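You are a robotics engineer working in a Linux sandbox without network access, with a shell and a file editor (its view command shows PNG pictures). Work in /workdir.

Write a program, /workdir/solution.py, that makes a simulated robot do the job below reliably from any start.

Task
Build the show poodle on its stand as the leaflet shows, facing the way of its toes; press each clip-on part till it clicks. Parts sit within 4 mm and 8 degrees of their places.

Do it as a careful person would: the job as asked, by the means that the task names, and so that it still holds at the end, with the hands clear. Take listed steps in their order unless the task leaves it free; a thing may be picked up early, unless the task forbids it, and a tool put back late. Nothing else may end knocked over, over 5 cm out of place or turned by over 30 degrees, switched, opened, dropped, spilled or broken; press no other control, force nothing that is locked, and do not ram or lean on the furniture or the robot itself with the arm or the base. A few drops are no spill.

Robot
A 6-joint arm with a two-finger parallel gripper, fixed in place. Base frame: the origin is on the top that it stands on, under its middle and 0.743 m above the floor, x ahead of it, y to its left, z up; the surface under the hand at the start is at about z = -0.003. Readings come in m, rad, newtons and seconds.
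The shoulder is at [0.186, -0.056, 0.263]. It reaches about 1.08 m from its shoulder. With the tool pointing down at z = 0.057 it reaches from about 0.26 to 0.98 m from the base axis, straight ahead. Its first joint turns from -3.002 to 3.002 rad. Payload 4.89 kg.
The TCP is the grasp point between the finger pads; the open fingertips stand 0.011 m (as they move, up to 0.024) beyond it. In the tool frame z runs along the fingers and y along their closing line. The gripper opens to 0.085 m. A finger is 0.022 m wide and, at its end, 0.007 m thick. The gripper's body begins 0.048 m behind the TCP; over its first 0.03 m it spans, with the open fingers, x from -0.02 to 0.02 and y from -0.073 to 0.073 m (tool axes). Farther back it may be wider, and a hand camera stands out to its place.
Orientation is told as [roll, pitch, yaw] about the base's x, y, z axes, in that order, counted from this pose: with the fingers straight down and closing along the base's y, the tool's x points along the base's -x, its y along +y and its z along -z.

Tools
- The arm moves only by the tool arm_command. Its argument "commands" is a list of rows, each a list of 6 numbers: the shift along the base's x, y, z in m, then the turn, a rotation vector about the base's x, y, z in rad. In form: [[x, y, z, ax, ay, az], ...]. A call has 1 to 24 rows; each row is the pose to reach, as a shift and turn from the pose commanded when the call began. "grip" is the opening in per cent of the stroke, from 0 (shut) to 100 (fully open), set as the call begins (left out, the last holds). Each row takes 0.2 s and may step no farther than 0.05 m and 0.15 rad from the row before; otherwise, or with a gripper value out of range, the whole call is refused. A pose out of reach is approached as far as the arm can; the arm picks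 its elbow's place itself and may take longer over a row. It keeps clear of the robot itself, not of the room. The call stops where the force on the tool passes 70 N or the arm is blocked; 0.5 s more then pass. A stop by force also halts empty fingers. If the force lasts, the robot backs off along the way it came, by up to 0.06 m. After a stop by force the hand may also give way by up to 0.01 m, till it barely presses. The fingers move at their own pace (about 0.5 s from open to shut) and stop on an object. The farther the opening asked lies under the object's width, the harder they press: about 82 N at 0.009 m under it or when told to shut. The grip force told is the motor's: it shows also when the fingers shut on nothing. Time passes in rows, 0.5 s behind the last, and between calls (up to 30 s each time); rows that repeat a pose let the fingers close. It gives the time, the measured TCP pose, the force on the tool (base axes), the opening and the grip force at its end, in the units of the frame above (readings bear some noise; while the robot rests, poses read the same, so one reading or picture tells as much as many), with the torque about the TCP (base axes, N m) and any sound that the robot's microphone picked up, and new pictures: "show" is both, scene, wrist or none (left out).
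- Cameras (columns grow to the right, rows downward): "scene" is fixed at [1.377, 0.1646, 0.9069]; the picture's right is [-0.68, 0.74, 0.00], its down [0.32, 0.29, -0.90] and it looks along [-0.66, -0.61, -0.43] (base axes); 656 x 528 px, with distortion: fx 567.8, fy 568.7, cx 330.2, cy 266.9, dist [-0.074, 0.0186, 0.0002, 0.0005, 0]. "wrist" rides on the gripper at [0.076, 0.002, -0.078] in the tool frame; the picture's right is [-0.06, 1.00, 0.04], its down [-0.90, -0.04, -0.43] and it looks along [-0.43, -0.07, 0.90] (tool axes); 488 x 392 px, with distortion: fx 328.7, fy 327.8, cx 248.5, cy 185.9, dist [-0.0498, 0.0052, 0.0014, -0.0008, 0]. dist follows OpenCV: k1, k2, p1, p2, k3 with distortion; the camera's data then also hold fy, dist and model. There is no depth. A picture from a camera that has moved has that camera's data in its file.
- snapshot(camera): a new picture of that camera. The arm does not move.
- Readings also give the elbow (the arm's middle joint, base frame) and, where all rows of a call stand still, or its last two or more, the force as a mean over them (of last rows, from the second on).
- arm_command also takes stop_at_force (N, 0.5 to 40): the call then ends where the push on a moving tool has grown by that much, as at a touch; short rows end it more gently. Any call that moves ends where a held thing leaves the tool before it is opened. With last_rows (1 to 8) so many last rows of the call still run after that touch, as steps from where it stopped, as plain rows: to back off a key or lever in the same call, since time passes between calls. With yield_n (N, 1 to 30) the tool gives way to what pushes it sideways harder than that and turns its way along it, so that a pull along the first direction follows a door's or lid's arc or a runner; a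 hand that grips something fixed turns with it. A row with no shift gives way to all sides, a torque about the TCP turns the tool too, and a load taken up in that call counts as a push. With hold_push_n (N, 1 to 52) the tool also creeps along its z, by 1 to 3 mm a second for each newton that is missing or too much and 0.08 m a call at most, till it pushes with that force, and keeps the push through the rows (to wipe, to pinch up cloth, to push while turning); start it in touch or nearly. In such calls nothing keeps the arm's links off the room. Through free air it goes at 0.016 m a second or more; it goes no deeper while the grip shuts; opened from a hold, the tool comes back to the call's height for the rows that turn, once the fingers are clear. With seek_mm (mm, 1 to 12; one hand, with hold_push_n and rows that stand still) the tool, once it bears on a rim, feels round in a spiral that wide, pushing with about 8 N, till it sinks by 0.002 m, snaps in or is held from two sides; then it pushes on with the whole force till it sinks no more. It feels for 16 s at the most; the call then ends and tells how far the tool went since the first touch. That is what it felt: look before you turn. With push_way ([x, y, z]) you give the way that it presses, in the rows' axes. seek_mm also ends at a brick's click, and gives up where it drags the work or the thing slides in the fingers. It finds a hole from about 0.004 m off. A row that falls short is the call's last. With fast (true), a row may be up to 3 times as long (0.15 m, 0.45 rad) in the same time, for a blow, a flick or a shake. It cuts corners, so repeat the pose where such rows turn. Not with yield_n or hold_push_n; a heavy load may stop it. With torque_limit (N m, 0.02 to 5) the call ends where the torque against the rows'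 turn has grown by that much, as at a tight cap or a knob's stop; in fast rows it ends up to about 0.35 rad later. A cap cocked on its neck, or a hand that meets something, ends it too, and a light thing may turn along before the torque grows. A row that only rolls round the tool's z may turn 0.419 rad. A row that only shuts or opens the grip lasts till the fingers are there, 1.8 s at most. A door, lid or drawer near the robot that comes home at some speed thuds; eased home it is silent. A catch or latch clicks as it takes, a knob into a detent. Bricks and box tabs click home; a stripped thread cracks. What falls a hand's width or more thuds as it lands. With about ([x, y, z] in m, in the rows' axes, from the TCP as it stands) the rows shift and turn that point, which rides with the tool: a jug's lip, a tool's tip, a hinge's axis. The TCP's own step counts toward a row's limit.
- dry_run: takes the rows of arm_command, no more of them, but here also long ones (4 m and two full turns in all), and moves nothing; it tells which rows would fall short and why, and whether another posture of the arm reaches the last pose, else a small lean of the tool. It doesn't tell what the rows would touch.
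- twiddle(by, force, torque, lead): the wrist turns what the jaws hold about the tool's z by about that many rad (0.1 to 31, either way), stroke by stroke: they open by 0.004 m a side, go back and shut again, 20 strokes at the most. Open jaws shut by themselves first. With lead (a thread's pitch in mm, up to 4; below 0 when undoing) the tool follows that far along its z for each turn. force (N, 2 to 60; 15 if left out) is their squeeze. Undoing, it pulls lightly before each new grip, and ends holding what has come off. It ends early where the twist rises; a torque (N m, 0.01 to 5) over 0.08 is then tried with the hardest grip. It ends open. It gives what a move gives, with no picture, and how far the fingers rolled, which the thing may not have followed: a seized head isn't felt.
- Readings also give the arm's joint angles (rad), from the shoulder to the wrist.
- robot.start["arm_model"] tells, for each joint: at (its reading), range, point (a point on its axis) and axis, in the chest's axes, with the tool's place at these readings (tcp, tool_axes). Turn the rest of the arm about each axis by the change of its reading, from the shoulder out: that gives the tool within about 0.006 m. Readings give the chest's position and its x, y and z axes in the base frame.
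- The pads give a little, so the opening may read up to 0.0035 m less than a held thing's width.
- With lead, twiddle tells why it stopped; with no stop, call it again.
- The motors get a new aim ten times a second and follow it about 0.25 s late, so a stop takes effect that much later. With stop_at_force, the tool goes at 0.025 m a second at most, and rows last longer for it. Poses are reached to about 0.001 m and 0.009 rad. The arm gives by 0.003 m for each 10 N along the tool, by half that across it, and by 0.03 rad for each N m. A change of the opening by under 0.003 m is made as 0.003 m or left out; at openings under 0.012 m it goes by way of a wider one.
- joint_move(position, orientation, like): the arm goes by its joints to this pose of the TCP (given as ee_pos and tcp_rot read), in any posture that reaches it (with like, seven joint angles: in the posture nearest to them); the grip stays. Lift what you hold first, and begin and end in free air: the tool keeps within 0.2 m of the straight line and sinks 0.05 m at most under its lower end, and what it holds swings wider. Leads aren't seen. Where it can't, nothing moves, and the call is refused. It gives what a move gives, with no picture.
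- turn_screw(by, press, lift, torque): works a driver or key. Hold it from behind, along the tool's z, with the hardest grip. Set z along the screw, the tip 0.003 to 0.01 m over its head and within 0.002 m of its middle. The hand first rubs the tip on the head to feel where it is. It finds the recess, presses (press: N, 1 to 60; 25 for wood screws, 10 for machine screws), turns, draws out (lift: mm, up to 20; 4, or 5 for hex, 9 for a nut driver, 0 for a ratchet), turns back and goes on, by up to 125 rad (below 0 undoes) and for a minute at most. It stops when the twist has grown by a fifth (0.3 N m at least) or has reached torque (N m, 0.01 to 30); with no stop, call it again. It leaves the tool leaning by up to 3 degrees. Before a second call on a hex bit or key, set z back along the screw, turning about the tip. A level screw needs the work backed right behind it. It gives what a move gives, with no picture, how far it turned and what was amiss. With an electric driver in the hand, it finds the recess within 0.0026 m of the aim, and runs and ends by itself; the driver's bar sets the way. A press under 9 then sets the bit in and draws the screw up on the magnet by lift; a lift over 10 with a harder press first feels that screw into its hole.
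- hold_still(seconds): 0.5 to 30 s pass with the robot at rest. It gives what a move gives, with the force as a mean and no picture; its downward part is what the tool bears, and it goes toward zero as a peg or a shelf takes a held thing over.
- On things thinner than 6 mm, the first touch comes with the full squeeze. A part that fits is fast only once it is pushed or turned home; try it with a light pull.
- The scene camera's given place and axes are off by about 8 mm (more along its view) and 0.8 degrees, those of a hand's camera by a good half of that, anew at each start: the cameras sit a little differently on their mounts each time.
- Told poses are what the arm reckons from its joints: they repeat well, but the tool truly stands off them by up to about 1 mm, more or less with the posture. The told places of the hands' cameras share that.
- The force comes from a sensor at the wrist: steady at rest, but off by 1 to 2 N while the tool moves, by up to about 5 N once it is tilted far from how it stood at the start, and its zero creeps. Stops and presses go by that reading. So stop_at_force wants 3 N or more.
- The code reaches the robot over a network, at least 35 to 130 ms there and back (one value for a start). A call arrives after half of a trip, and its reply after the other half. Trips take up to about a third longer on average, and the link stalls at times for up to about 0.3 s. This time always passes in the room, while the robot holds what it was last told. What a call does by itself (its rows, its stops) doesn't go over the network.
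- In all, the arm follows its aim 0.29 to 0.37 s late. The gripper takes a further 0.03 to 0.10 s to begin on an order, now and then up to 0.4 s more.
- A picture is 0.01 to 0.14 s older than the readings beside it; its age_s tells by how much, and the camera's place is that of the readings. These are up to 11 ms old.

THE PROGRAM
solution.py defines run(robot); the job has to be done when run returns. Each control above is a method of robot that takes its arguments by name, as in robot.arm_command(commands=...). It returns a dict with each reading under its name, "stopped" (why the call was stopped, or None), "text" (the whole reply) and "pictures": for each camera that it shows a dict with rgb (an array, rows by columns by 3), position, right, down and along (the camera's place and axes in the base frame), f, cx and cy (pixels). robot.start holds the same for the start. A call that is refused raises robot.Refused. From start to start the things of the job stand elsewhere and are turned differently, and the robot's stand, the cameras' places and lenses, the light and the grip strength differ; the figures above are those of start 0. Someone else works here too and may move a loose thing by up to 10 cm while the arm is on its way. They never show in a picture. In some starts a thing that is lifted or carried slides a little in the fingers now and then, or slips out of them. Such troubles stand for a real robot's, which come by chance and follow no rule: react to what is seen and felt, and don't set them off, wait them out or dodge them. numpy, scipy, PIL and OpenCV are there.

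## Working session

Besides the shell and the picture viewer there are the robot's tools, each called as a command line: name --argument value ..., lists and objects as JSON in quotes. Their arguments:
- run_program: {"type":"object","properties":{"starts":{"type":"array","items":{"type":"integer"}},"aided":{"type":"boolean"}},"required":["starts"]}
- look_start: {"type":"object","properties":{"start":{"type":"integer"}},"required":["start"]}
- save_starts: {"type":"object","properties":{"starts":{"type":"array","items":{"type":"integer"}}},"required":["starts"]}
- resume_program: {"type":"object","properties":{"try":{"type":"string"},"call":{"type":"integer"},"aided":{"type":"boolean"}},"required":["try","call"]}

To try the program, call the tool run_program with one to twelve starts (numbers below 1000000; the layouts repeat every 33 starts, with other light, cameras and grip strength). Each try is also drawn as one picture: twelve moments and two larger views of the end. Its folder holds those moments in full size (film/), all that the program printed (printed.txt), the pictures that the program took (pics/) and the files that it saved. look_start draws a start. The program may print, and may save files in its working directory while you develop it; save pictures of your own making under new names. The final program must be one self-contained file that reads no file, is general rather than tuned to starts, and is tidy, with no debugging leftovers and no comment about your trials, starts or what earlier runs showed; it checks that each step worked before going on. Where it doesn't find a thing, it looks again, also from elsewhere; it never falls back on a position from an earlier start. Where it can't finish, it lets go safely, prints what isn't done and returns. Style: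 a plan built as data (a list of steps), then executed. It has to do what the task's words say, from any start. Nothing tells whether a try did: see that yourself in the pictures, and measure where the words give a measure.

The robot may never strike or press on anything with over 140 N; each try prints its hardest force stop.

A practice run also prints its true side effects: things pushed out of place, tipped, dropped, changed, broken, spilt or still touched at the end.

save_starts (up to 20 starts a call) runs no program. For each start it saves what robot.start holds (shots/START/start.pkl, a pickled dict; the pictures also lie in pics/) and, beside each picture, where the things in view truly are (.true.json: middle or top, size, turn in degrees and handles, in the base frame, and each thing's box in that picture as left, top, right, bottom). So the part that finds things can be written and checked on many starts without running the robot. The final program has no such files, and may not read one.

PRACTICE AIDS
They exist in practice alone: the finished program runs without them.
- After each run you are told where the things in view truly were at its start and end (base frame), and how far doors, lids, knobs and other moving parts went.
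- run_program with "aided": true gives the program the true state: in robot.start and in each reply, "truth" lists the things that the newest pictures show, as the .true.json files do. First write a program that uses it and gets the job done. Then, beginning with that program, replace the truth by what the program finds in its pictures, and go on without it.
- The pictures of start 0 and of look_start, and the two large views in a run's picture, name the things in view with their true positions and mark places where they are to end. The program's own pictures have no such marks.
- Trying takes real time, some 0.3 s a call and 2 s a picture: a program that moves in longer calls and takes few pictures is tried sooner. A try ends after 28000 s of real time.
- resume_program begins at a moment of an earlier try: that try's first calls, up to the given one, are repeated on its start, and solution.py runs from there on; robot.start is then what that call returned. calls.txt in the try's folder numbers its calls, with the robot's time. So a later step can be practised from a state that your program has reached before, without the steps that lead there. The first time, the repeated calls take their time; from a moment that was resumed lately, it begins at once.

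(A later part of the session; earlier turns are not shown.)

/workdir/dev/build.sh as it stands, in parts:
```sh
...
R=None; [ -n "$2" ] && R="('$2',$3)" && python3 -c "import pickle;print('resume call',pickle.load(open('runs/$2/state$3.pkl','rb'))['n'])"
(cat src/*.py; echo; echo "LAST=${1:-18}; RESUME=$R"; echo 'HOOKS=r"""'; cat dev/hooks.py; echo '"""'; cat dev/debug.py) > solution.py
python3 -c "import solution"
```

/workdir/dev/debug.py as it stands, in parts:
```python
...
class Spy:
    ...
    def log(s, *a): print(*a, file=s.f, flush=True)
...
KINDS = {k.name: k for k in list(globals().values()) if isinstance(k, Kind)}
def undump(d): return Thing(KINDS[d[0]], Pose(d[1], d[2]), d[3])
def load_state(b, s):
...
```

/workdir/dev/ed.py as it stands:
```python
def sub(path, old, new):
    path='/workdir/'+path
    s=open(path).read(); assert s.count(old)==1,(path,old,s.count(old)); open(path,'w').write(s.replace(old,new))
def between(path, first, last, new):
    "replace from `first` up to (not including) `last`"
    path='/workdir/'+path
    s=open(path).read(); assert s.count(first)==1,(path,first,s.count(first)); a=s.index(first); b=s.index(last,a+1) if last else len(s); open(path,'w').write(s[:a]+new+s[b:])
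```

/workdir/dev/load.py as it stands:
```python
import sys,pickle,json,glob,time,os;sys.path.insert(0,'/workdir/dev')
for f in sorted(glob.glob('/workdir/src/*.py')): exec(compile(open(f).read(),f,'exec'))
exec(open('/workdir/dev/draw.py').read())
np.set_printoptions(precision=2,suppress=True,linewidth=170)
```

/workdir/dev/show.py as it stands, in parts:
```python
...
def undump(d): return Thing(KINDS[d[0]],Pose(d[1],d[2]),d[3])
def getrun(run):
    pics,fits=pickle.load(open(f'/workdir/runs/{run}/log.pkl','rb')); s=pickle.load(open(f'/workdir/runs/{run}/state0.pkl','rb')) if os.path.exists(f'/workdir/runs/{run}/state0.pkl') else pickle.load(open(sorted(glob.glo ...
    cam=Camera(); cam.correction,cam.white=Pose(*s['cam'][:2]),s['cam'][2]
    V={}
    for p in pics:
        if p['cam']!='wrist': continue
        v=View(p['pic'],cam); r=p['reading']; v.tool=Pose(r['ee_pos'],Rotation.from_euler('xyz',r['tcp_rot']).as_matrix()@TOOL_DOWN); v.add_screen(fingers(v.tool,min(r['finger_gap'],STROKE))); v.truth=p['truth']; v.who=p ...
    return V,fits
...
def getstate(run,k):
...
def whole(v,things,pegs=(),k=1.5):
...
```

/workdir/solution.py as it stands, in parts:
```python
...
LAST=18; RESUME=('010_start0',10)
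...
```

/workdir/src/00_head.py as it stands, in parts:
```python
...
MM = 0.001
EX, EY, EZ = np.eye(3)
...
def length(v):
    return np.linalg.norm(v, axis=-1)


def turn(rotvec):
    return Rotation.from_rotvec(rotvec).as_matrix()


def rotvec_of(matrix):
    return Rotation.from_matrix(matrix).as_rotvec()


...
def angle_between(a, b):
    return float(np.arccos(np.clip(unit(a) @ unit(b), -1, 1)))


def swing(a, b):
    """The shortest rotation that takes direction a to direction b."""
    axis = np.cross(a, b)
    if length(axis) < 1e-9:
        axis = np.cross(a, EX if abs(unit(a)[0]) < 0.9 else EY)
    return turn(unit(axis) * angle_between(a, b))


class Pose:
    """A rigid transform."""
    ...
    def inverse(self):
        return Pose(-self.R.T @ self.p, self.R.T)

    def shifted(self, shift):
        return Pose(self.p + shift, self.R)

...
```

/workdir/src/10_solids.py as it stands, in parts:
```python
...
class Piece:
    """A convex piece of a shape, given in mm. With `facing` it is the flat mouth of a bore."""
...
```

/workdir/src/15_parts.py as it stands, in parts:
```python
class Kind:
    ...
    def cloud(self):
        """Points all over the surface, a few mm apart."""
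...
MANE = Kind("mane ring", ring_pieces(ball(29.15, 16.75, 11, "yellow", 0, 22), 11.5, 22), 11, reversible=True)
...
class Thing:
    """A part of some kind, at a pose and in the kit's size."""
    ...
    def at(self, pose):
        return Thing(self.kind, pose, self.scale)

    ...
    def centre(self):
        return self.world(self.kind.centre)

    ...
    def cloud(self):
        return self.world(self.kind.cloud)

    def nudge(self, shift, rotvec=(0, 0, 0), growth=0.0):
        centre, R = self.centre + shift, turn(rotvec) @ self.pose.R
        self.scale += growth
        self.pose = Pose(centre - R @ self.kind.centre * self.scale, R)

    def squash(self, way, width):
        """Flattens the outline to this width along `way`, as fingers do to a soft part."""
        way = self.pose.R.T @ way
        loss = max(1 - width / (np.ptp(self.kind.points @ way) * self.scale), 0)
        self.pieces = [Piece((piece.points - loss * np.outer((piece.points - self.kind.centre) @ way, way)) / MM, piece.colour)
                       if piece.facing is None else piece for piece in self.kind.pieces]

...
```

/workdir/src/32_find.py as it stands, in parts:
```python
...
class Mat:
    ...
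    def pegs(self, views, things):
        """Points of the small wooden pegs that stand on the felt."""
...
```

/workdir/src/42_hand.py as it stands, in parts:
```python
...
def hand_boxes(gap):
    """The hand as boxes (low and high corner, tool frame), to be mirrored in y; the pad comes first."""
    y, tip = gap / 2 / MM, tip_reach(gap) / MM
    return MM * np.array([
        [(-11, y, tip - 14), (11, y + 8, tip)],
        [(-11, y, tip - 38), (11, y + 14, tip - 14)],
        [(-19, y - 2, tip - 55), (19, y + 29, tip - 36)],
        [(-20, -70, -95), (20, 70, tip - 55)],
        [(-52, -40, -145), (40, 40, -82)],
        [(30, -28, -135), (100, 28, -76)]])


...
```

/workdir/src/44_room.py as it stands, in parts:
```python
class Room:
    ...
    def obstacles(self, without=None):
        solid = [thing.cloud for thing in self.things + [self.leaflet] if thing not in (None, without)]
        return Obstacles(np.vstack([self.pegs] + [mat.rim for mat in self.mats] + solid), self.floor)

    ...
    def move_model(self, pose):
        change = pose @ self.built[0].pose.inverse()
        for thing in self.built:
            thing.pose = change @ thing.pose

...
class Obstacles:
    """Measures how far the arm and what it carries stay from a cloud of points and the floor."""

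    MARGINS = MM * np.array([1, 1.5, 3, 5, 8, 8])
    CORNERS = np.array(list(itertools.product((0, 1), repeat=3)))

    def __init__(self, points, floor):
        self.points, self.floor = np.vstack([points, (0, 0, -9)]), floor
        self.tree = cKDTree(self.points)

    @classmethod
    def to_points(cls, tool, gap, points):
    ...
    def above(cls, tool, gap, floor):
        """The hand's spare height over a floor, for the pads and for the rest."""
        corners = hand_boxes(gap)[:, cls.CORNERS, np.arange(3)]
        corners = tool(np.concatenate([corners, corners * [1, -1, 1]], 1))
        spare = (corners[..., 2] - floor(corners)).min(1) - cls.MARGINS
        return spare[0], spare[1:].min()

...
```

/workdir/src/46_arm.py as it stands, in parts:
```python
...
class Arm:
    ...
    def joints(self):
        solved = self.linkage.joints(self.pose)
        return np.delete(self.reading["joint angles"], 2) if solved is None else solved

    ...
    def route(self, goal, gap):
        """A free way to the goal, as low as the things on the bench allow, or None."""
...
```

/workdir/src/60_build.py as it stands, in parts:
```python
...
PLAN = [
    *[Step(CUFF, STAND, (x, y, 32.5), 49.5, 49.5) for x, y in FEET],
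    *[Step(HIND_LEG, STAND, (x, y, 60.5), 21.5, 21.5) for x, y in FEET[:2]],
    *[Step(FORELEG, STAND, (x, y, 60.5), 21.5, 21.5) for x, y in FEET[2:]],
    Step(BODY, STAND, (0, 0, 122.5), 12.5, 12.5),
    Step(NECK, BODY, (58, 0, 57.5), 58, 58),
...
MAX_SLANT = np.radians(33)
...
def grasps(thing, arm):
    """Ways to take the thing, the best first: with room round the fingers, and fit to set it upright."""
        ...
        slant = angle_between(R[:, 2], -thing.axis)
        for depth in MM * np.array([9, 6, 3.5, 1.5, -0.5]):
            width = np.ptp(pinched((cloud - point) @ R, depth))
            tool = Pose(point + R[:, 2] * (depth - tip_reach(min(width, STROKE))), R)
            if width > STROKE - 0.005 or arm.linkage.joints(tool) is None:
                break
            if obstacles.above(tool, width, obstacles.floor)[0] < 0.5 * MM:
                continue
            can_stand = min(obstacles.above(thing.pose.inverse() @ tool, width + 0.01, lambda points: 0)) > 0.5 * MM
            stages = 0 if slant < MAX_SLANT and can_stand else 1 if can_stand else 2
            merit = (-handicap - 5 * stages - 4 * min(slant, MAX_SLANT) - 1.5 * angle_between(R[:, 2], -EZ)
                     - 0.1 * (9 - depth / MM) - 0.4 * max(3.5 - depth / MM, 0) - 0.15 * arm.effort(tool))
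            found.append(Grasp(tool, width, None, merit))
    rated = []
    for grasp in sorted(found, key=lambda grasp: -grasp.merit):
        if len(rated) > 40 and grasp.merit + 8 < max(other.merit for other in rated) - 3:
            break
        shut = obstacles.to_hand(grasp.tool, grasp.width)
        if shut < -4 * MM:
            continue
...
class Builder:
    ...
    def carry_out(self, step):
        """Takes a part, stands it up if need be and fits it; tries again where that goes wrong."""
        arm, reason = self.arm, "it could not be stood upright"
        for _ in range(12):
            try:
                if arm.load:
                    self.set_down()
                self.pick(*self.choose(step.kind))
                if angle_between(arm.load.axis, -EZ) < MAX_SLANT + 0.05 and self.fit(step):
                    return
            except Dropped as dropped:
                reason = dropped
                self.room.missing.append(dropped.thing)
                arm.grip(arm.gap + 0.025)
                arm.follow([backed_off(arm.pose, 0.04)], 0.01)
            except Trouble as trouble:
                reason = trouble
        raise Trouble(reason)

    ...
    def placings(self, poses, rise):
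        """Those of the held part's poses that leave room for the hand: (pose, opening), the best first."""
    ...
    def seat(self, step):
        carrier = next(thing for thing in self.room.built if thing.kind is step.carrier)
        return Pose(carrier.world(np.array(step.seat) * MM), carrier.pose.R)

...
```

resume_program --try "010_start0" --call 634 --aided true

```text
start 0: the program ran to its end; ended at 2089 s after 754 calls; force stops 0; side effects: poodle ear0 is still touched; picture: runs/011_start0/film.png
truly, at the start (base frame, m): poodle stand middle [0.265, -0.501, 0.035], turned -64.0 degrees; ankle cuff middle [0.19, -0.93, 0.01], turned -118.0 degrees; ankle cuff middle [0.286, -0.845, 0.018], turned -71.0 degrees; ankle cuff middle [0.185, -0.82, 0.018], turned -35.0 degrees; ankle cuff middle [0.254, -0.68, 0.018], turned -95.0 degrees; poodle body middle [0.348, -0.786, 0.055], turned 0.0 degrees; poodle neck middle [0.395, -0.321, 0.024], turned -88.0 degrees; mane ring middle [0.439, -0.197, 0.015], turned -165.0 degrees; model collar middle [0.288, -0.176, 0.01], turned -2.0 degrees; foreleg middle [0.192, -0.648, 0.016], turned -112.0 degrees; foreleg middle [0.093, -0.749, 0.007], turned -102.0 degrees; hind leg middle [0.159, -0.793, 0.018], turned -61.0 degrees; hind leg middle [0.05, -0.856, 0.01], turned -46.0 degrees; poodle head middle [0.342, -0.24, 0.029], turned -20.0 degrees; poodle ear middle [0.171, -0.181, 0.008], turned -29.0 degrees; poodle ear middle [0.322, -0.319, 0.015], turned 55.0 degrees
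truly, at the end (base frame, m): poodle stand middle [0.265, -0.501, 0.035], turned -64.0 degrees; ankle cuff middle [0.226, -0.462, 0.04], turned 36.0 degrees; ankle cuff middle [0.272, -0.554, 0.04], turned -103.0 degrees; ankle cuff middle [0.302, -0.54, 0.04], turned 63.0 degrees; ankle cuff middle [0.257, -0.448, 0.04], turned -129.0 degrees; poodle body middle [0.265, -0.503, 0.165], turned -64.0 degrees; mane ring middle [0.288, -0.55, 0.175], turned 118.0 degrees; model collar middle [0.288, -0.551, 0.19], turned -17.0 degrees; foreleg middle [0.302, -0.54, 0.088], turned 2.0 degrees; hind leg middle [0.257, -0.448, 0.088], turned -14.0 degrees; poodle head middle [0.295, -0.563, 0.228], turned -64.0 degrees; poodle ear middle [0.233, -0.726, 0.062], turned 52.0 degrees; poodle ear middle [0.318, -0.535, 0.225], turned -9.0 degrees; topknot middle [0.445, -0.266, 0.018], turned 99.0 degrees; poodle tail middle [0.366, -0.186, 0.011], turned 43.0 degrees; tail pompon middle [0.266, -0.251, 0.017], turned -137.0 degrees
Traceback (most recent call last):
  File "solution.py", line 1682, in run
    real_run(spy)
    ~~~~~~~~^^^^^
  File "solution.py", line 1569, in run
    builder.carry_out(step)
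    ~~~~~~~~~~~~~~~~~^^^^^^
  File "solution.py", line 1650, in g
    r = f(self, *a, **k)
  File "solution.py", line 1427, in carry_out
    raise Trouble(reason)
<run_path>.Trouble: it could not be stood upright
```

```bash
cd /workdir && cat > dev/brief.py <<'EOF'
# usage: brief.py RUN FIRST LAST [all]: trace of these steps; calls only during contact
import sys,re
run,a,b=sys.argv[1],int(sys.argv[2]),int(sys.argv[3]); mode=sys.argv[4] if len(sys.argv)>4 else ''
on=False;c=False
for l in open(f'/workdir/runs/{run}/trace.txt'):
    l=l.rstrip()
    if l.startswith('STEP'): on=a<=int(l.split()[1])<=b
    if not on or l.startswith('   f ') and b<18: continue
    if l.startswith(' fit'): c=1
    if l.startswith((' let_go',' set_down',' measure')): c=False
    if l.startswith('  #'):
        if c and 'stop_at' in l: c=2
        if mode!='all' and not (c==2 and mode!='none') and 'heard' not in l and 'stopped' not in l: continue
    elif mode!='all' and l.startswith((' let_go',)): continue
    l=re.sub(r'base d \[.*?\] ','',l); l=re.sub(r' +',' ',l).replace('[ ','[').replace("'stop_at_force'",'saf')
    print(l[:int(sys.argv[5]) if len(sys.argv)>5 else 170])
EOF
python3 dev/brief.py 011_start0 10 13
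```

```text
STEP 10 mane ring call 635 t 0 cpu 0
 measure mane ring [439.3 -197. 15.3] moved [-0.2 0.5 0.6] tilt 0 err [0.3 0. 0.3] truetilt 0 like 0.99 views 2
 grasps 236 ['w53.9 o63.9 m7.6 tilt0 slant0'] cpu 3.7
 load d [0.5 0.2 -0.2] rot [0.2 1. 0.2] slant 1.1 agree 0.44 err [-0.1 0.8 0.8] truetilt 0
 fit
 set_down
 load d [0. 0.1 -0.3] rot [-0. 2.6 0. ] slant 3.7 agree 0.37 err [0.3 0.1 0.7] truetilt 1
 home [392.6 -474.7 22.2]
 #657 t1058 6 [-0.3 -0.5 -4. ] {saf: 3} -> [392.4 -474.7 23.7] F [-0.1, -0.3, -0.4] gap 45.2/9 {'stopped': 'row 6:force'}
 measure mane ring [391.6 -475.6 7.5] moved [-0.5 -0.2 -1.4] tilt 0 err [-0.4 -0.6 -0.5] truetilt 0 like 0.99 views 2
 grasps 208 ['w53.8 o69.8 m7.6 tilt0 slant0'] cpu 4.4
 load d [0.2 0.3 -0.4] rot [-0. 0.6 0.1] slant 0.8 agree 0.41 err [-0. -0.5 0.7] truetilt 0
 fit
 set_down
 load d [0.1 -0. -0. ] rot [-0.1 0.5 -0.1] slant 1.2 agree 0.39 err [-0.1 -0.8 0.8] truetilt 1
 home [391.9 -474.5 22.4]
 #681 t1094 6 [0.1 0.4 -4.1] {saf: 3} -> [391.9 -475.1 23.4] F [-0.8, -0.2, 0.8] gap 45.5/12 {'stopped': 'row 6:force'}
 measure mane ring [392. -475.7 7.6] moved [-0.1 0.3 -0.8] tilt 0 err [-0. -0.7 -0.4] truetilt 0 like 0.99 views 2
 grasps 222 ['w54.2 o70.2 m7.6 tilt0 slant0'] cpu 4.9
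 load d [-0.3 0.2 0.2] rot [0. 0.7 0.1] slant 0.7 agree 0.41 err [-0. -0.9 -0.6] truetilt 0
 fit
 set_down
 load d [0.5 -0.2 0.4] rot [-0. -0.4 0. ] slant 0.3 agree 0.43 err [0.1 -0.3 -0.2] truetilt 1
 home [392.3 -475.6 23.5]
 measure mane ring [392.4 -474.9 7.7] moved [0.2 -0.2 0.7] tilt 0 err [0.4 0.1 -0.3] truetilt 0 like 0.99 views 2
 grasps 186 ['w53.8 o69.8 m7.9 tilt0 slant0'] cpu 4.1
 load d [-0.3 0.2 -0.6] rot [-0.1 0.8 0.1] slant 0.7 agree 0.34 err [0.4 -0.4 0.5] truetilt 0
 fit
 set_down
 load d [0.8 0. 0. ] rot [0.1 0.4 0.1] slant 1.1 agree 0.34 err [0.5 -0.5 0.3] truetilt 1
 home [392. -475. 21.9]
 #725 t1169 6 [-0.4 -0.3 -4.5] {saf: 3} -> [392.2 -475.4 23.2] F [-0.4, -0.8, 0.1] gap 45.5/13 {'stopped': 'row 5:force'}
 measure mane ring [391.8 -475.6 7.7] moved [-0.5 0.1 -0.9] tilt 0 err [-0.2 -0.6 -0.3] truetilt 0 like 0.99 views 2
 grasps 218 ['w54.1 o70.1 m7.7 tilt0 slant0'] cpu 5.0
 load d [-0.1 0.1 0. ] rot [-0.2 0.4 -0. ] slant 0.3 agree 0.36 err [-0.2 0.3 0.4] truetilt 0
 fit
 set_down
 load d [0. 0.2 -0.3] rot [-0.1 0.4 0. ] slant 0.7 agree 0.36 err [0.6 -0.2 -0.4] truetilt 1
 home [392.2 -475.1 20. ]
 #746 t1205 6 [0.3 0.4 -4.2] {saf: 3} -> [392.8 -475.4 21.1] F [-0.2, -0.5, 0.9] gap 45.5/16 {'stopped': 'row 6:force'}
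 measure mane ring [392.4 -475.5 7.8] moved [-0.3 0.1 -0.7] tilt 0 err [0.4 -0.5 -0.2] truetilt 0 like 0.99 views 2
 grasps 220 ['w53.9 o69.9 m7.9 tilt0 slant0'] cpu 4.7
 load d [0. 0.4 -0.3] rot [0.2 0.7 0.2] slant 0.5 agree 0.37 err [0.1 -0.5 0.1] truetilt 0
 fit
 set_down
 load d [0. 0. -0.] rot [0.1 -0.3 0. ] slant 0.3 agree 0.47 err [-0.1 -0.1 0.3] truetilt 1
 home [231.8 -725.2 30.4]
 measure mane ring [232. -725.5 15.1] moved [-0.3 0.2 -0.5] tilt 0 err [-0. -0.5 0.1] truetilt 0 like 0.99 views 2
 grasps 221 ['w53.9 o69.9 m7.6 tilt0 slant0'] cpu 2.6
 load d [0.6 -0. -0.2] rot [-0.1 1.1 -0.1] slant 1.2 agree 0.50 err [-0.4 -0.2 0.1] truetilt 0
 fit
 set_down
 load d [0. -0. -0.4] rot [-0.3 -0.3 -0.1] slant 0.8 agree 0.42 err [0.1 -0.8 0.5] truetilt 1
 home [232.3 -725.1 30.4]
 measure mane ring [232.4 -724.4 15. ] moved [0.1 0.4 -1.2] tilt 0 err [0.4 -0.4 0. ] truetilt 0 like 0.99 views 2
 grasps 197 ['w53.8 o69.8 m7.6 tilt0 slant0'] cpu 2.3
 load d [0.4 0.3 0. ] rot [-0.1 0.3 -0.1] slant 0.3 agree 0.44 err [0.4 -0.2 -0.5] truetilt 0
 fit
 load d [-0.1 -0. -1.2] rot [-0. 1.3 -0. ] slant 1.5 agree 0.31 err [0.5 -0.7 0.2] truetilt 0
 model d [0.3 -0.6 -0. ] yaw 0.11 agree 0.84 True err [0.2 -0.8 1.8] truetilt 0
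 home [289.8 -550. 189.8]
 load d [-0.5 -0.3 0.3] rot [0.3 -1.2 -0. ] slant 0.5 agree 0.37 err [-0.3 0.2 -0.9] truetilt 1
 model d [-0.4 0.3 0. ] yaw -0.07 agree 0.85 True err [-0.2 -0.5 1.8] truetilt 0
 home [289.5 -550. 190.1]
 #823 t1326 9 [-0.1 -0.3 -10.7] {saf: 6} -> [289.7 -550.1 221.8] F [-0.4, -0.5, -0.1] gap 46.0/16
 #824 t1329 11 [0. 0. -29.7] {saf: 12} -> [289.7 -550.2 192. ] F [-0.2, -0.6, -0.3] gap 46.0/16
 #825 t1330 2 [-0. -0. -1.1] -> [289.7 -550. 191. ] F [-0.5, -0.6, -0.1] gap 46.0/15
 #826 t1332 2 [-0.1 -0. -1.1] -> [289.8 -550.2 189.9] F [-0.6, -0.7, -0.2] gap 46.0/16
 #827 t1333 2 [-0.1 -0. -1.1] -> [289.7 -550.2 189.4] F [-0.4, -0.7, 1.1] gap 46.0/16
 #828 t1334 2 [-0. -0. -1.1] -> [289.9 -550.4 189.2] F [-1.2, 0.1, 4.8] gap 46.0/17
 #829 t1335 2 [-0.2 0.1 1.9] -> [289.9 -550.3 189.3] F [-0.6, -0.9, 0.6] gap 46.0/16
STEP 11 collar call 831 t 1338 cpu 57
 measure collar [288.2 -176.2 10.2] moved [0.2 0.2 -0.2] tilt 0 err [0.2 -0.2 0.2] truetilt 0 like 0.98 views 2
 grasps 67 ['w30.8 o46.8 m7.4 tilt0 slant0'] cpu 1.1
 load d [0.1 -0.2 -0.3] rot [0. 0.3 -0. ] slant 0.2 agree 0.85 err [0.3 -0.5 0.2] truetilt 0
 fit
 load d [-0. 0.6 -0.2] rot [-0. 0.8 -0. ] slant 1.0 agree 0.62 err [-0.1 -0.3 -0.3] truetilt 0
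 model d [0.6 -0.5 -0. ] yaw -0.04 agree 0.89 True err [0.4 -1. 1.8] truetilt 0
 home [288.8 -550.8 212.3]
 load d [-0.1 -0.1 0.5] rot [0.1 -1.4 0. ] slant 0.4 agree 0.79 err [0. -0.6 -0.6] truetilt 1
 model d [0. -0.1 -0. ] yaw -0.08 agree 0.89 True err [0.4 -1.1 1.8] truetilt 0
 home [288.9 -551.4 212.7]
 #873 t1388 9 [-0. 0.4 -11.1] {saf: 6} -> [289.1 -551.8 223.1] F [-0.5, -0.8, -0.2] gap 30.0/67
 #874 t1389 4 [0. 0. -8.4] {saf: 12} -> [288.9 -551.9 214.7] F [-0.6, -1.0, 0.2] gap 30.0/66
 #875 t1390 2 [-0. -0.1 -1.1] -> [288.9 -551.8 213.9] F [-0.7, -0.9, -0.1] gap 30.0/67
 #876 t1391 2 [-0. -0.1 -1.1] -> [288.9 -551.7 213. ] F [-0.7, -0.6, 0.3] gap 30.0/67
 #877 t1392 2 [-0. -0.1 -1.1] -> [289. -551.6 212. ] F [-0.9, -1.0, 0.9] gap 30.0/67
 #878 t1394 2 [-0.1 -0.1 -1.1] -> [289.3 -552. 211.5] F [-0.3, -1.3, 2.5] gap 30.0/67
 #879 t1395 2 [0. -0.2 1.2] -> [289.3 -552.1 211.7] F [-0.8, -0.9, 1.4] gap 30.0/67
STEP 12 head call 881 t 1398 cpu 61
 measure head [343.6 -240.7 29.3] moved [0. 0.5 0.1] tilt 0 err [1.6 -0.7 0.3] truetilt 0 like 0.99 views 2
 grasps 262 ['w42.8 o58.8 m3.6 tilt0 slant0'] cpu 3.2
 load d [-0. -0. 0.] rot [0.2 1.6 -0.4] slant 1.6 agree 0.89 err [1.5 -0.4 1. ] truetilt 0
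 fit
 load d [-0.5 -0.1 0.3] rot [-0. 0.1 -0.1] slant 1.8 agree 0.86 err [0.5 -0.5 -0.1] truetilt 1
 model d [-0.1 0.5 -0. ] yaw -0.02 agree 0.84 True err [0.3 -0.6 1.8] truetilt 0
 home [289.7 -550.2 246.4]
 load d [-0.3 0.5 0.7] rot [-0.2 0.3 -0.1] slant 2.0 agree 0.81 err [-0.5 -0.7 -0.5] truetilt 1
 model d [-0.4 -0.3 -0. ] yaw 0.01 agree 0.85 True err [-0.1 -0.9 1.7] truetilt 0
 home [289.9 -550.4 246.7]
 #911 t1445 9 [-0.5 -0.7 -11.3] {saf: 6} -> [289.6 -550.6 253.5] F [-0.7, -0.2, 0.9] gap 40.8/64
 #912 t1447 3 [0. 0. -4.8] {saf: 12} -> [289.8 -550.8 250.1] F [-0.7, 0.1, 4.8] gap 40.8/64
 #913 t1448 2 [-0.1 0.1 2.1] -> [289.8 -550.7 250. ] F [-0.8, -0.3, 0.7] gap 40.8/64
 #914 t1449 2 [-0.1 0.1 -2.7] -> [289.9 -550.8 250. ] F [-0.6, 0.4, 4.7] gap 40.8/64
 #915 t1450 2 [-0. 0.2 -2.7] -> [289.8 -550.9 246.4] F [-0.8, 0.3, 3.5] gap 40.8/64 {'heard': 'snap'}
 #916 t1451 2 [-0.1 0.2 1.6] -> [289.3 -550.5 246.4] F [-1.2, -0.4, -0.1] gap 40.8/64
STEP 13 ear call 918 t 1455 cpu 65
 measure ear [171. -181.1 8.4] moved [-0.2 0.2 0.7] tilt 87 err [-0. -0.1 0.4] truetilt 85 like 0.66 views 3
 grasps 41 ['w22.3 o38.3 m-5.3 tilt22 slant109'] cpu 0.6
 load d [-0.4 0.2 0.2] rot [0. -2.4 0.1] slant 105.6 agree 0.53 err [-0.4 0.3 -0.3] truetilt 85
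 set_down
 load d [-1.9 0. 0.6] rot [-0. 0.2 -0.1] slant 105.8 agree 0.82 err [-2.3 0.2 -1.6] truetilt 90
 measure ear [322.2 -319.8 15.4] moved [0.3 -0. 0.2] tilt 99 err [0.2 -0.8 0.4] truetilt 99 like 1.00 views 2
 grasps 42 ['w22.2 o38.2 m-3.7 tilt31 slant68'] cpu 0.8
 load d [-0.1 0.1 0.8] rot [-0. -0.2 -0.1] slant 68.4 agree 0.67 err [-0.3 0.6 -0.8] truetilt 99
 set_down
 load d [-0.8 0.1 0.3] rot [0. -0.1 0. ] slant 68.5 agree 0.70 err [-0.3 -0.4 -1.5] truetilt 1
 home [392.2 -474. 28.9]
 measure ear [372.5 -464.6 15.3] moved [0.6 -0. 1.2] tilt 1 err [0.5 -0.6 0.3] truetilt 0 like 1.00 views 2
 grasps 282 ['w22.4 o38.4 m7.9 tilt1 slant0'] cpu 7.8
 load d [-0.4 0.2 0.2] rot [0. 1.1 0. ] slant 1.0 agree 0.60 err [-0. -0.8 0.1] truetilt 0
 fit
 set_down
 load d [-0.4 0. 0.1] rot [0.1 0.8 0. ] slant 1.8 agree 0.67 err [0.1 -0.6 -0.2] truetilt 0
 home [371.9 -325. 37. ]
 measure ear [373. -325.1 23. ] moved [0.3 0. 0.4] tilt 0 err [-0. -0.1 0. ] truetilt 0 like 1.00 views 2
 grasps 371 ['w22.3 o38.3 m7.9 tilt0 slant0'] cpu 4.1
 load d [-0.2 0.2 0.4] rot [0.1 1.7 -0. ] slant 1.3 agree 0.47 err [-0.3 -0.2 -0.1] truetilt 0
 fit
 load d [-0.1 0.2 0.4] rot [0.1 0.2 0. ] slant 1.5 agree 0.33 err [-0.4 -1.1 -0.6] truetilt 1
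 model d [-0.3 -0.2 0. ] yaw 0.09 agree 0.58 True err [-0.4 -1.2 1.5] truetilt 0
 home [318.7 -534.6 236.9]
 load d [1.3 0.1 -0.4] rot [-0.3 1.9 0. ] slant 3.4 agree 0.48 err [0.8 -0.3 -0.2] truetilt 1
 model d [-0.2 -0.1 0. ] yaw -0.29 agree 0.26 True err [-0.6 -1.3 0.9] truetilt 0
 home [317.5 -535. 233.3]
 #1096 t1665 9 [-0.2 0.4 -10.6] {saf: 6} -> [317.7 -534.8 242.3] F [-0.7, -0.5, 0.0] gap 21.5/82
 #1097 t1666 4 [0. 0. -7.] {saf: 12} -> [318.6 -534.7 237.3] F [1.7, 0.8, 4.4] gap 21.5/82
 #1098 t1667 2 [0.3 0.2 1.6] -> [318.2 -534.6 237.6] F [0.3, 0.1, 2.5] gap 21.5/81
 #1099 t1668 2 [0.1 0.1 0.9] -> [318.4 -535. 238.2] F [0.7, 0.5, 1.0] gap 21.5/81
 #1100 t1670 2 [0. 0. -2.9] {saf: 12} -> [318.7 -534.4 237.1] F [2.0, 0.4, 5.0] gap 21.5/82
 #1101 t1671 2 [0.4 0.1 1.8] -> [319.1 -534.4 237.2] F [0.5, 0.1, 2.6] gap 21.5/81
 #1102 t1672 2 [0.2 0.1 0.9] -> [319.2 -534.4 237.6] F [-0.4, -0.4, 0.9] gap 21.5/82
 #1103 t1673 2 [0. 0. -2.3] {saf: 12} -> [319.2 -534.1 237. ] F [0.9, -0.8, 4.1] gap 21.5/82
 #1104 t1674 2 [0.2 -0.1 1.5] -> [319.2 -534.7 237.2] F [-0.6, -0.6, 2.5] gap 21.5/82
 #1105 t1675 2 [0. -0. -2.7] -> [319.7 -534.7 236.5] F [-0.1, 0.0, 5.2] gap 21.5/82
 #1106 t1676 2 [0.1 0. -2.7] -> [319.4 -534.4 235.4] F [0.6, 0.6, 8.6] gap 21.5/82 {'heard': 'snap'}
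 #1107 t1678 2 [0.2 0.1 3.2] -> [319.5 -534.6 235.6] F [-0.6, 0.1, 2.6] gap 21.5/81
```

```bash
cd /workdir && python3 dev/brief.py 011_start0 14 14 | grep -v "^ load\|^ home" | head -24; awk '/STEP 14/,0' runs/011_start0/trace.txt | grep -c dry;  awk '/STEP 14/,0' runs/011_start0/trace.txt | grep dry | head -3
```

```text
STEP 14 ear call 1109 t 1681 cpu 91
 measure ear [233.7 -726. 15.7] moved [3. -1.5 -0.3] tilt 85 err [-0.3 0. -0.3] truetilt 85 like 1.00 views 2
 grasps 66 ['w22.3 o38.3 m-4.8 tilt0 slant85'] cpu 1.1
 set_down
 measure ear [231.7 -725.7 15.8] moved [-0.3 -0.1 -0.6] tilt 85 err [-0.3 0.3 -0.2] truetilt 85 like 0.98 views 2
 grasps 76 ['w22.3 o38.3 m-4.7 tilt0 slant85'] cpu 1.3
 set_down
 measure ear [232.9 -719.6 15.4] moved [1.6 5.4 -0.6] tilt 99 err [-0.1 -0.6 0.4] truetilt 100 like 0.99 views 2
 grasps 66 ['w22.3 o38.3 m-4.7 tilt0 slant99'] cpu 1.1
 set_down
 measure ear [233. -723.8 15.6] moved [1.1 0.5 -0.2] tilt 85 err [0. 0.2 -0.4] truetilt 85 like 0.97 views 2
 grasps 68 ['w22.3 o38.3 m-4.7 tilt0 slant85'] cpu 1.3
 set_down
 measure ear [235.6 -720.2 15.5] moved [4.3 5.2 -0.6] tilt 85 err [-0.4 -0.2 -0.5] truetilt 85 like 1.00 views 2
 grasps 64 ['w22.3 o38.3 m-4.8 tilt0 slant85'] cpu 1.2
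 set_down
 measure ear [233.4 -724.6 15.7] moved [1. 0.6 -0.5] tilt 86 err [0.4 -0.6 -0.3] truetilt 85 like 0.98 views 2
 grasps 74 ['w22.3 o38.3 m-4.7 tilt0 slant86'] cpu 1.3
 set_down
 measure ear [234.1 -718.8 15.3] moved [1.6 6.5 -0.9] tilt 99 err [0.1 -0.8 0.3] truetilt 100 like 1.00 views 2
 grasps 66 ['w22.3 o38.3 m-4.7 tilt0 slant99'] cpu 1.1
 set_down
 measure ear [232.5 -725.3 15.4] moved [0.4 -0.2 0. ] tilt 86 err [-0.5 -0.3 -0.6] truetilt 85 like 0.98 views 2
 grasps 68 ['w22.3 o38.3 m-4.7 tilt0 slant86'] cpu 1.3
0
```

```bash
cd /workdir && cat > /tmp/t.py <<'EOF'
__name__='x'
exec(open('/workdir/dev/show.py').read())
V,fits=getrun('011_start0')
b=getstate('011_start0',10); arm=b.arm
f=[f for f in fits if f[1]=='load'][0]; v=V[f[0]]
pics,_=pickle.load(open('runs/011_start0/log.pkl','rb'))
arm.reading=[p for p in pics if p['n']==f[0]][0]['reading']
t=undump(f[2]); arm.load=t.at(arm.pose.inverse()@t.pose); b.room.loose=[u for u in b.room.loose if u.kind is not MANE]
step=PLAN[10]; clear=step.clear*MM*b.room.scale
P=b.placings([b.seat(step)@Pose(R=turn(y*EZ)) for y in np.arange(36)*np.pi/18],clear+.015); print(len(P), arm.joints)
for pose,o in P[:8]:
    g=pose.shifted((clear+.015)*EZ)@arm.load.pose.inverse(); print(g.p, arm.linkage.joints(g), arm.route(g,0) is not None)
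L=[f[0] for f in fits if f[1]=='load']; print(L)
EOF
python3 /tmp/t.py; awk '/STEP 10/,/set_down/' runs/011_start0/trace.txt | tail -5 | cut -c1-200
```

```text
0 [-0.79  0.31  2.36  2.68  1.58  0.82]
[652, 655, 676, 679, 697, 700, 720, 723, 741, 744, 765, 768, 790, 793, 815, 818, 821, 861, 865, 869, 899, 903, 907, 1012, 1016, 1038, 1043, 1065, 1068, 1087, 1090, 1092, 1127, 1130, 1149, 1152, 1174, 1177, 1196, 1199, 1221, 1224, 1246, 1249, 1271, 1274, 1293, 1296, 1318, 1321, 1340, 1343, 1363, 1366, 1388]
  #651 t1048 4 [ 0. -0. 30.]  -> [ 439.8 -196.2   75.9] F [-0.5, 0.2, 0.1] gap 45.2/8 
  #652 pic pick
 load d [ 0.5  0.2 -0.2] base d [ 0.6  0.2 -0.2] rot [0.2 1.  0.2] slant 1.1 agree 0.44 err [-0.1  0.8  0.8] truetilt 0
 fit
 set_down
```

```bash
cd /workdir && python3 dev/show.py 011_start0 /tmp/a.png 652c 821c 869c 907c 1012c 1043c 1087c 1092c
```

```text
(no output)
```

View /tmp/a.png

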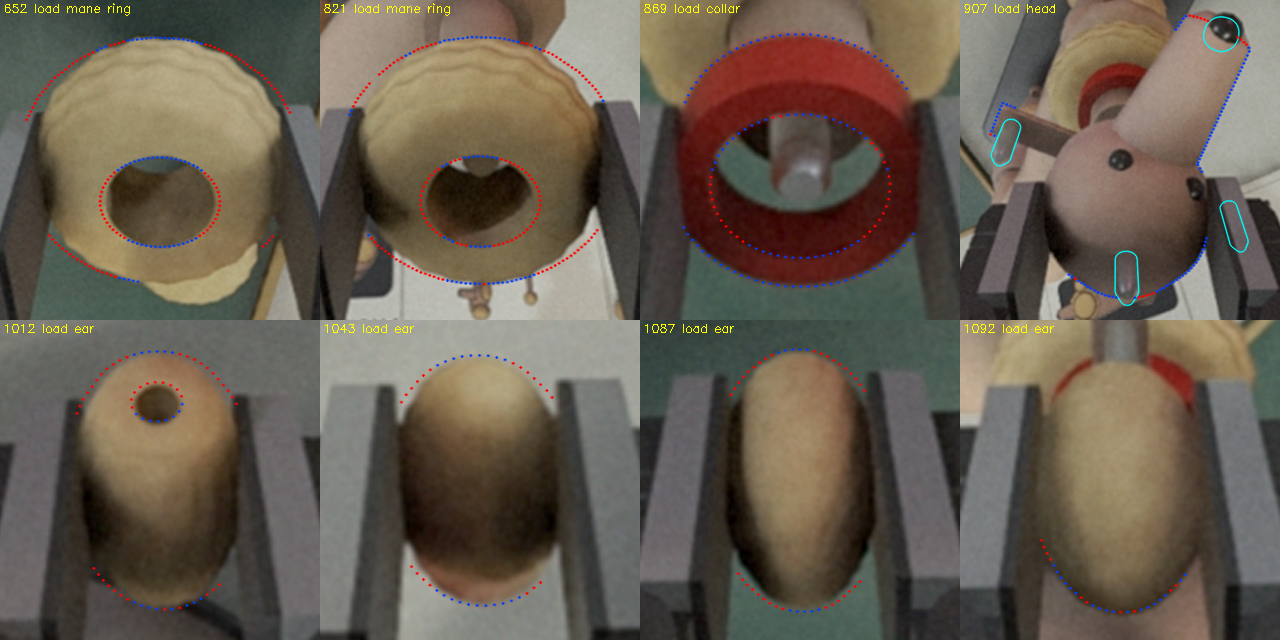

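```bash
cd /workdir && python3 - <<'EOF'
exec(open('dev/ed.py').read())
sub('src/42_hand.py','''        [(-20, -70, -95), (20, 70, tip - 55)],
        [(-52, -40, -145), (40, 40, -82)],
        [(30, -28, -135), (100, 28, -76)]])''','''        [(-20, 0.6 * y, -48), (20, 70, tip - 55)],
        [(-20, -70, -95), (20, 70, -48)],
        [(-52, -40, -145), (40, 40, -82)],
        [(30, -28, -135), (100, 28, -76)],
        [(-54, -45, -270), (54, 45, -115)]])''')
sub('src/44_room.py','[1, 1.5, 3, 5, 8, 8]','[1, 1.5, 3, 4, 5, 8, 8, 8]')
sub('src/44_room.py','''        change = pose @ self.built[0].pose.inverse()
''','''        before = self.built[0].pose
        change = Pose(pose.p, turn(rotvec_of(pose.R @ before.R.T))) @ Pose(-before.p)
''')
sub('src/15_parts.py','''        self.pieces = [Piece((piece.points - loss * np.outer((piece.points - self.kind.centre) @ way, way)) / MM, piece.colour)
                       if piece.facing is None else piece for piece in self.kind.pieces]''','''        self.pieces = [Piece((piece.points - loss * np.outer((piece.points - self.kind.centre) @ way, way)) / MM,
                             piece.colour, piece.facing) for piece in self.kind.pieces]''')
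sub('src/60_build.py','''            merit = (-handicap - 5 * stages - 4 * min(slant, MAX_SLANT) - 1.5 * angle_between(R[:, 2], -EZ)
''','''            merit = (-handicap - 5 * stages - 3 * min(slant, MAX_SLANT) - 1.5 * min(slant, 1.4) ** 2
                     - 1.5 * angle_between(R[:, 2], -EZ) ** 2
''')
sub('src/60_build.py','''            can_stand = min(obstacles.above(thing.pose.inverse() @ tool, width + 0.01, lambda points: 0)) > 0.5 * MM
''','''            pads, rest = obstacles.above(thing.pose.inverse() @ tool, width + 0.01, lambda points: 0)
            can_stand = pads > 0.5 * MM and rest > 4 * MM
''')
sub('dev/debug.py','def undump(d): return Thing(KINDS[d[0]], Pose(d[1], d[2]), d[3])','def undump(d): return Thing(KINDS[d[0]], Pose(d[1], turn(rotvec_of(d[2]))), d[3])')
EOF
dev/build.sh 18 011_start0 13
```

```text
resume call 918
```

resume_program --try "011_start0" --call 918 --aided true

```text
start 0: the program ran to its end; ended at 2098 s after 437 calls; force stops 0; side effects: poodle ear0 is still touched; picture: runs/012_start0/film.png
truly, at the start (base frame, m): poodle stand middle [0.265, -0.501, 0.035], turned -64.0 degrees; ankle cuff middle [0.19, -0.93, 0.01], turned -118.0 degrees; ankle cuff middle [0.286, -0.845, 0.018], turned -71.0 degrees; ankle cuff middle [0.185, -0.82, 0.018], turned -35.0 degrees; ankle cuff middle [0.254, -0.68, 0.018], turned -95.0 degrees; poodle body middle [0.348, -0.786, 0.055], turned 0.0 degrees; poodle neck middle [0.395, -0.321, 0.024], turned -88.0 degrees; mane ring middle [0.439, -0.197, 0.015], turned -165.0 degrees; model collar middle [0.288, -0.176, 0.01], turned -2.0 degrees; foreleg middle [0.192, -0.648, 0.016], turned -112.0 degrees; foreleg middle [0.093, -0.749, 0.007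], turned -102.0 degrees; hind leg middle [0.159, -0.793, 0.018], turned -61.0 degrees; hind leg middle [0.05, -0.856, 0.01], turned -46.0 degrees; poodle head middle [0.342, -0.24, 0.029], turned -20.0 degrees; poodle ear middle [0.171, -0.181, 0.008], turned -29.0 degrees; poodle ear middle [0.322, -0.319, 0.015], turned 55.0 degrees
truly, at the end (base frame, m): poodle stand middle [0.265, -0.501, 0.035], turned -64.0 degrees; ankle cuff middle [0.226, -0.462, 0.04], turned 36.0 degrees; ankle cuff middle [0.272, -0.554, 0.04], turned -103.0 degrees; ankle cuff middle [0.302, -0.54, 0.04], turned 63.0 degrees; ankle cuff middle [0.257, -0.448, 0.04], turned -129.0 degrees; poodle body middle [0.265, -0.502, 0.165], turned -64.0 degrees; mane ring middle [0.288, -0.55, 0.175], turned 116.0 degrees; model collar middle [0.288, -0.551, 0.19], turned -36.0 degrees; foreleg middle [0.302, -0.54, 0.088], turned 2.0 degrees; hind leg middle [0.257, -0.448, 0.088], turned -14.0 degrees; poodle head middle [0.294, -0.563, 0.228], turned -65.0 degrees; poodle ear middle [0.233, -0.726, 0.061], turned -111.0 degrees; poodle ear middle [0.318, -0.535, 0.225], turned -16.0 degrees; topknot middle [0.445, -0.266, 0.018], turned 99.0 degrees; poodle tail middle [0.367, -0.186, 0.011], turned 43.0 degrees; tail pompon middle [0.266, -0.251, 0.017], turned -137.0 degrees
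Traceback (most recent call last):
  File "solution.py", line 1687, in run
    real_run(spy)
    ~~~~~~~~^^^^^
  File "solution.py", line 1574, in run
    builder.carry_out(step)
    ~~~~~~~~~~~~~~~~~^^^^^^
  File "solution.py", line 1655, in g
    r = f(self, *a, **k)
  File "solution.py", line 1432, in carry_out
    raise Trouble(reason)
<run_path>.Trouble: it could not be stood upright
```

```bash
cd /workdir && python3 dev/brief.py 012_start0 13 18 | grep -v "^ load\|^ grasps" | head -120
```

```text
STEP 13 ear call 919 t 0 cpu 1
 measure ear [171.1 -181. 8.4] moved [-0.1 0.3 0.7] tilt 87 err [0.1 0. 0.4] truetilt 85 like 0.64 views 3
 set_down
 measure ear [321.9 -319.8 15.2] moved [0.1 -0.1 0. ] tilt 99 err [-0.1 0.2 0.2] truetilt 99 like 1.00 views 2
 set_down
 home [391.8 -474.1 27.9]
 measure ear [372.6 -466.2 14.9] moved [0.1 -0.8 0.1] tilt 1 err [0.6 -0.2 -0.1] truetilt 0 like 1.00 views 2
 fit
 set_down
 home [372. -324.9 37.9]
 measure ear [372.2 -325.8 22.9] moved [0.3 -0.1 0.5] tilt 0 err [0.2 -0.8 -0.1] truetilt 0 like 1.00 views 2
 fit
 model d [0. 0.1 0. ] yaw 0.09 agree 0.85 True err [-0.1 -0.9 1.8] truetilt 0
 home [320. -534.2 238.9]
 model d [-0.2 0.3 0. ] yaw 0.07 agree 0.84 True err [-0.3 -0.6 1.8] truetilt 0
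 home [319. -534.2 238.5]
 #1065 t1668 9 [0. -0.5 -11.2] {saf: 6} -> [319.5 -535. 246.8] F [-0.8, -0.4, -0.6] gap 21.5/82
 #1066 t1669 4 [0. 0. -6.3] {saf: 12} -> [319.4 -534.9 240.8] F [-1.0, -0.8, -0.9] gap 21.5/82
 #1067 t1670 2 [0. -0.1 -2.7] -> [319.9 -534.8 238.4] F [-0.4, -0.6, 1.1] gap 21.5/82
 #1068 t1671 2 [0.1 -0. -2.7] -> [319.9 -534.9 237.1] F [-0.6, -0.2, 3.9] gap 21.5/82
 #1069 t1673 2 [0.1 0. -2.7] -> [320.3 -535.1 235.7] F [-0.4, 0.3, 7.0] gap 21.5/82
 #1070 t1674 2 [0.1 0.1 -2.7] -> [320.4 -534.9 235.4] F [0.6, 0.2, 12.2] gap 21.5/82 {'heard': 'snap'}
 #1071 t1675 2 [0.2 0.1 4.7] -> [320. -534.6 235.8] F [0.0, -1.7, 3.0] gap 21.5/82
 #1072 t1676 2 [0.1 -0.2 1.2] -> [320.1 -534.6 236.1] F [-0.4, -0.9, 1.1] gap 21.5/82
STEP 14 ear call 1074 t 1680 cpu 28
 measure ear [231.9 -730.6 16.1] moved [1.7 -6.6 -0.4] tilt 86 err [-0.1 -0.6 0.1] truetilt 85 like 0.99 views 2
 set_down
 measure ear [227.9 -730.4 15.3] moved [-5.5 -4.6 -1. ] tilt 99 err [-0.1 -0.4 0.3] truetilt 100 like 1.00 views 2
 set_down
 measure ear [233.9 -726.4 15.5] moved [1.4 -0.8 0.1] tilt 86 err [-0.1 -0.4 -0.5] truetilt 85 like 0.99 views 2
 set_down
 measure ear [232.3 -725.9 15.7] moved [-0.1 -0.2 -0.5] tilt 85 err [0.3 0.1 -0.3] truetilt 85 like 0.99 views 2
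 set_down
 measure ear [232.8 -725.8 15.4] moved [0.3 -0.2 -0.9] tilt 85 err [-0.2 0.2 -0.6] truetilt 85 like 1.00 views 2
 set_down
 measure ear [232.3 -725.2 15.8] moved [-0.1 0. -0.1] tilt 85 err [0.3 -0.2 -0.2] truetilt 85 like 0.98 views 2
 set_down
 measure ear [232.4 -725.6 15.8] moved [0.7 -0.1 -0.3] tilt 85 err [-0.6 -0.6 -0.2] truetilt 85 like 0.99 views 2
 set_down
 measure ear [230.9 -727.2 15.5] moved [-1. -1.4 -0.4] tilt 85 err [-0.1 -0.2 -0.5] truetilt 85 like 0.99 views 2
 set_down
 measure ear [233.2 -726.7 15.7] moved [1. -0.8 -1.1] tilt 86 err [0.2 0.3 -0.3] truetilt 85 like 0.99 views 2
 set_down
 measure ear [231.9 -727.9 15.4] moved [-0.8 -2. -1.3] tilt 86 err [-0.1 0.1 -0.6] truetilt 85 like 0.99 views 2
 set_down
 measure ear [231.5 -727.3 15.6] moved [-0.3 -2.6 -1.4] tilt 85 err [-0.5 -0.3 -0.4] truetilt 85 like 1.00 views 2
 set_down
 measure ear [232.4 -725.7 15.5] moved [-0.1 -0.3 -0.9] tilt 86 err [0.4 0.3 -0.5] truetilt 85 like 0.99 views 2
 TROUBLE it could not be stood upright
Traceback (most recent call last):
 File "solution.py", line 1687, in run
 real_run(spy)
 ~~~~~~~~^^^^^
 File "solution.py", line 1574, in run
 builder.carry_out(step)
 ~~~~~~~~~~~~~~~~~^^^^^^
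 File "solution.py", line 1655, in g
 r = f(self, *a, **k)
 File "solution.py", line 1432, in carry_out
 raise Trouble(reason)
<run_path>.Trouble: it could not be stood upright

END call 1355 t 2098 cpu 67
```

```bash
cd /workdir && python3 dev/brief.py 012_start0 14 14 | sed -n 2,7p; cat >> dev/show.py <<'EOF'
def holding(run,k,n):
    "builder in the state of step k, holding the load measured at call n"
    pics,fits=pickle.load(open(f'/workdir/runs/{run}/log.pkl','rb')); b=getstate(run,k); arm=b.arm
    f=[f for f in fits if f[1]=='load' and f[0]>=n][0]; arm.reading=[p for p in pics if p['n']==f[0]][0]['reading']
    t=undump(f[2]); arm.load=t.at(arm.pose.inverse()@t.pose); b.room.loose=[undump(d) for d in f[3]][len(b.room.built):]
    return b
EOF
cat > /tmp/t.py <<'EOF'
__name__='x'
exec(open('/workdir/dev/show.py').read())
b=holding('012_start0',14,1074); arm=b.arm; load=arm.load
print(load.pose.p, load.axis)
rest = load.at(Pose(R=swing(load.axis, EZ) @ load.pose.R)); rest.nudge(-np.r_[rest.centre[:2], rest.cloud[:, 2].min()])
O=b.room.obstacles()
print(O.above(rest.pose@load.pose.inverse(),arm.gap+.012,lambda p:0),O.above(rest.pose@load.pose.inverse(),arm.gap,lambda p:0))
EOF
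python3 /tmp/t.py
```

```text
 measure ear [231.9 -730.6 16.1] moved [1.7 -6.6 -0.4] tilt 86 err [-0.1 -0.6 0.1] truetilt 85 like 0.99 views 2
 grasps 75 ['w22.3 o38.3 m-6.7 tilt12 slant74'] cpu 1.3
 load d [-0.2 -0.1 0.1] rot [-0. -2.3 -0.1] slant 75.3 agree 0.30 err [0.6 0. 0.3] truetilt 85
 set_down
 load d [-0.5 0.2 0.2] rot [-0. -0.7 -0.2] slant 76.0 agree 0.27 err [0.8 -0.1 -0. ] truetilt 86
 measure ear [227.9 -730.4 15.3] moved [-5.5 -4.6 -1. ] tilt 99 err [-0.1 -0.4 0.3] truetilt 100 like 1.00 views 2
[-0.02 -0.    0.02] [ 0.97 -0.   -0.25]
(np.float64(0.002679446820926923), np.float64(-0.01707982042028292)) (np.float64(0.0024882421010280356), np.float64(-0.01707982042028292))
```

```bash
cd /workdir && cat > /tmp/t.py <<'EOF'
__name__='x'
exec(open('/workdir/dev/show.py').read())
V,fits=getrun('012_start0')
f=[f for f in fits if f[1]=='measure' and f[0]>1074][0]
b=getstate('012_start0','end'); t=undump(f[2]); b.room.loose.append(t)
print(len(b.room.pegs)//8, (b.room.pegs[::8]-t.centre)[length(b.room.pegs[::8]-t.centre)<.06]*1e3, t.axis)
G=grasps(t,b.arm)
for g in G[:75:4]: print('w%.1f o%.1f m%.1f tilt%.0f slant%.0f' % (g.width * 1e3, g.opening * 1e3, g.merit, np.degrees(angle_between(g.tool.R[:, 2], -EZ)), np.degrees(angle_between(g.tool.R[:, 2], -t.axis))))
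ns=[n for n in V if n<=f[0]][-2:]
cv2.imwrite('/tmp/a.png',np.hstack([whole(V[n],[t],b.room.pegs) for n in ns]))
EOF
python3 /tmp/t.py
```

```text
92 [] [-0.93  0.37  0.08]
w22.3 o38.3 m-6.6 tilt12 slant74
w22.3 o38.3 m-7.0 tilt12 slant74
w22.3 o38.3 m-7.3 tilt12 slant74
w22.3 o38.3 m-7.5 tilt22 slant108
w22.3 o38.3 m-7.8 tilt12 slant74
w22.3 o38.3 m-8.3 tilt12 slant74
w22.3 o38.3 m-8.4 tilt12 slant74
w22.3 o38.3 m-8.6 tilt12 slant74
w22.3 o38.3 m-8.8 tilt31 slant117
w22.3 o38.3 m-8.8 tilt12 slant74
w22.3 o38.3 m-8.9 tilt12 slant98
w22.3 o38.3 m-9.0 tilt0 slant86
w22.3 o38.3 m-9.1 tilt12 slant98
w22.3 o38.3 m-9.2 tilt0 slant86
w22.3 o38.3 m-9.3 tilt12 slant98
w22.3 o38.3 m-9.3 tilt12 slant98
w22.3 o38.3 m-9.5 tilt0 slant86
w22.3 o38.3 m-9.5 tilt12 slant98
w22.4 o38.4 m-14.3 tilt17 slant73
```

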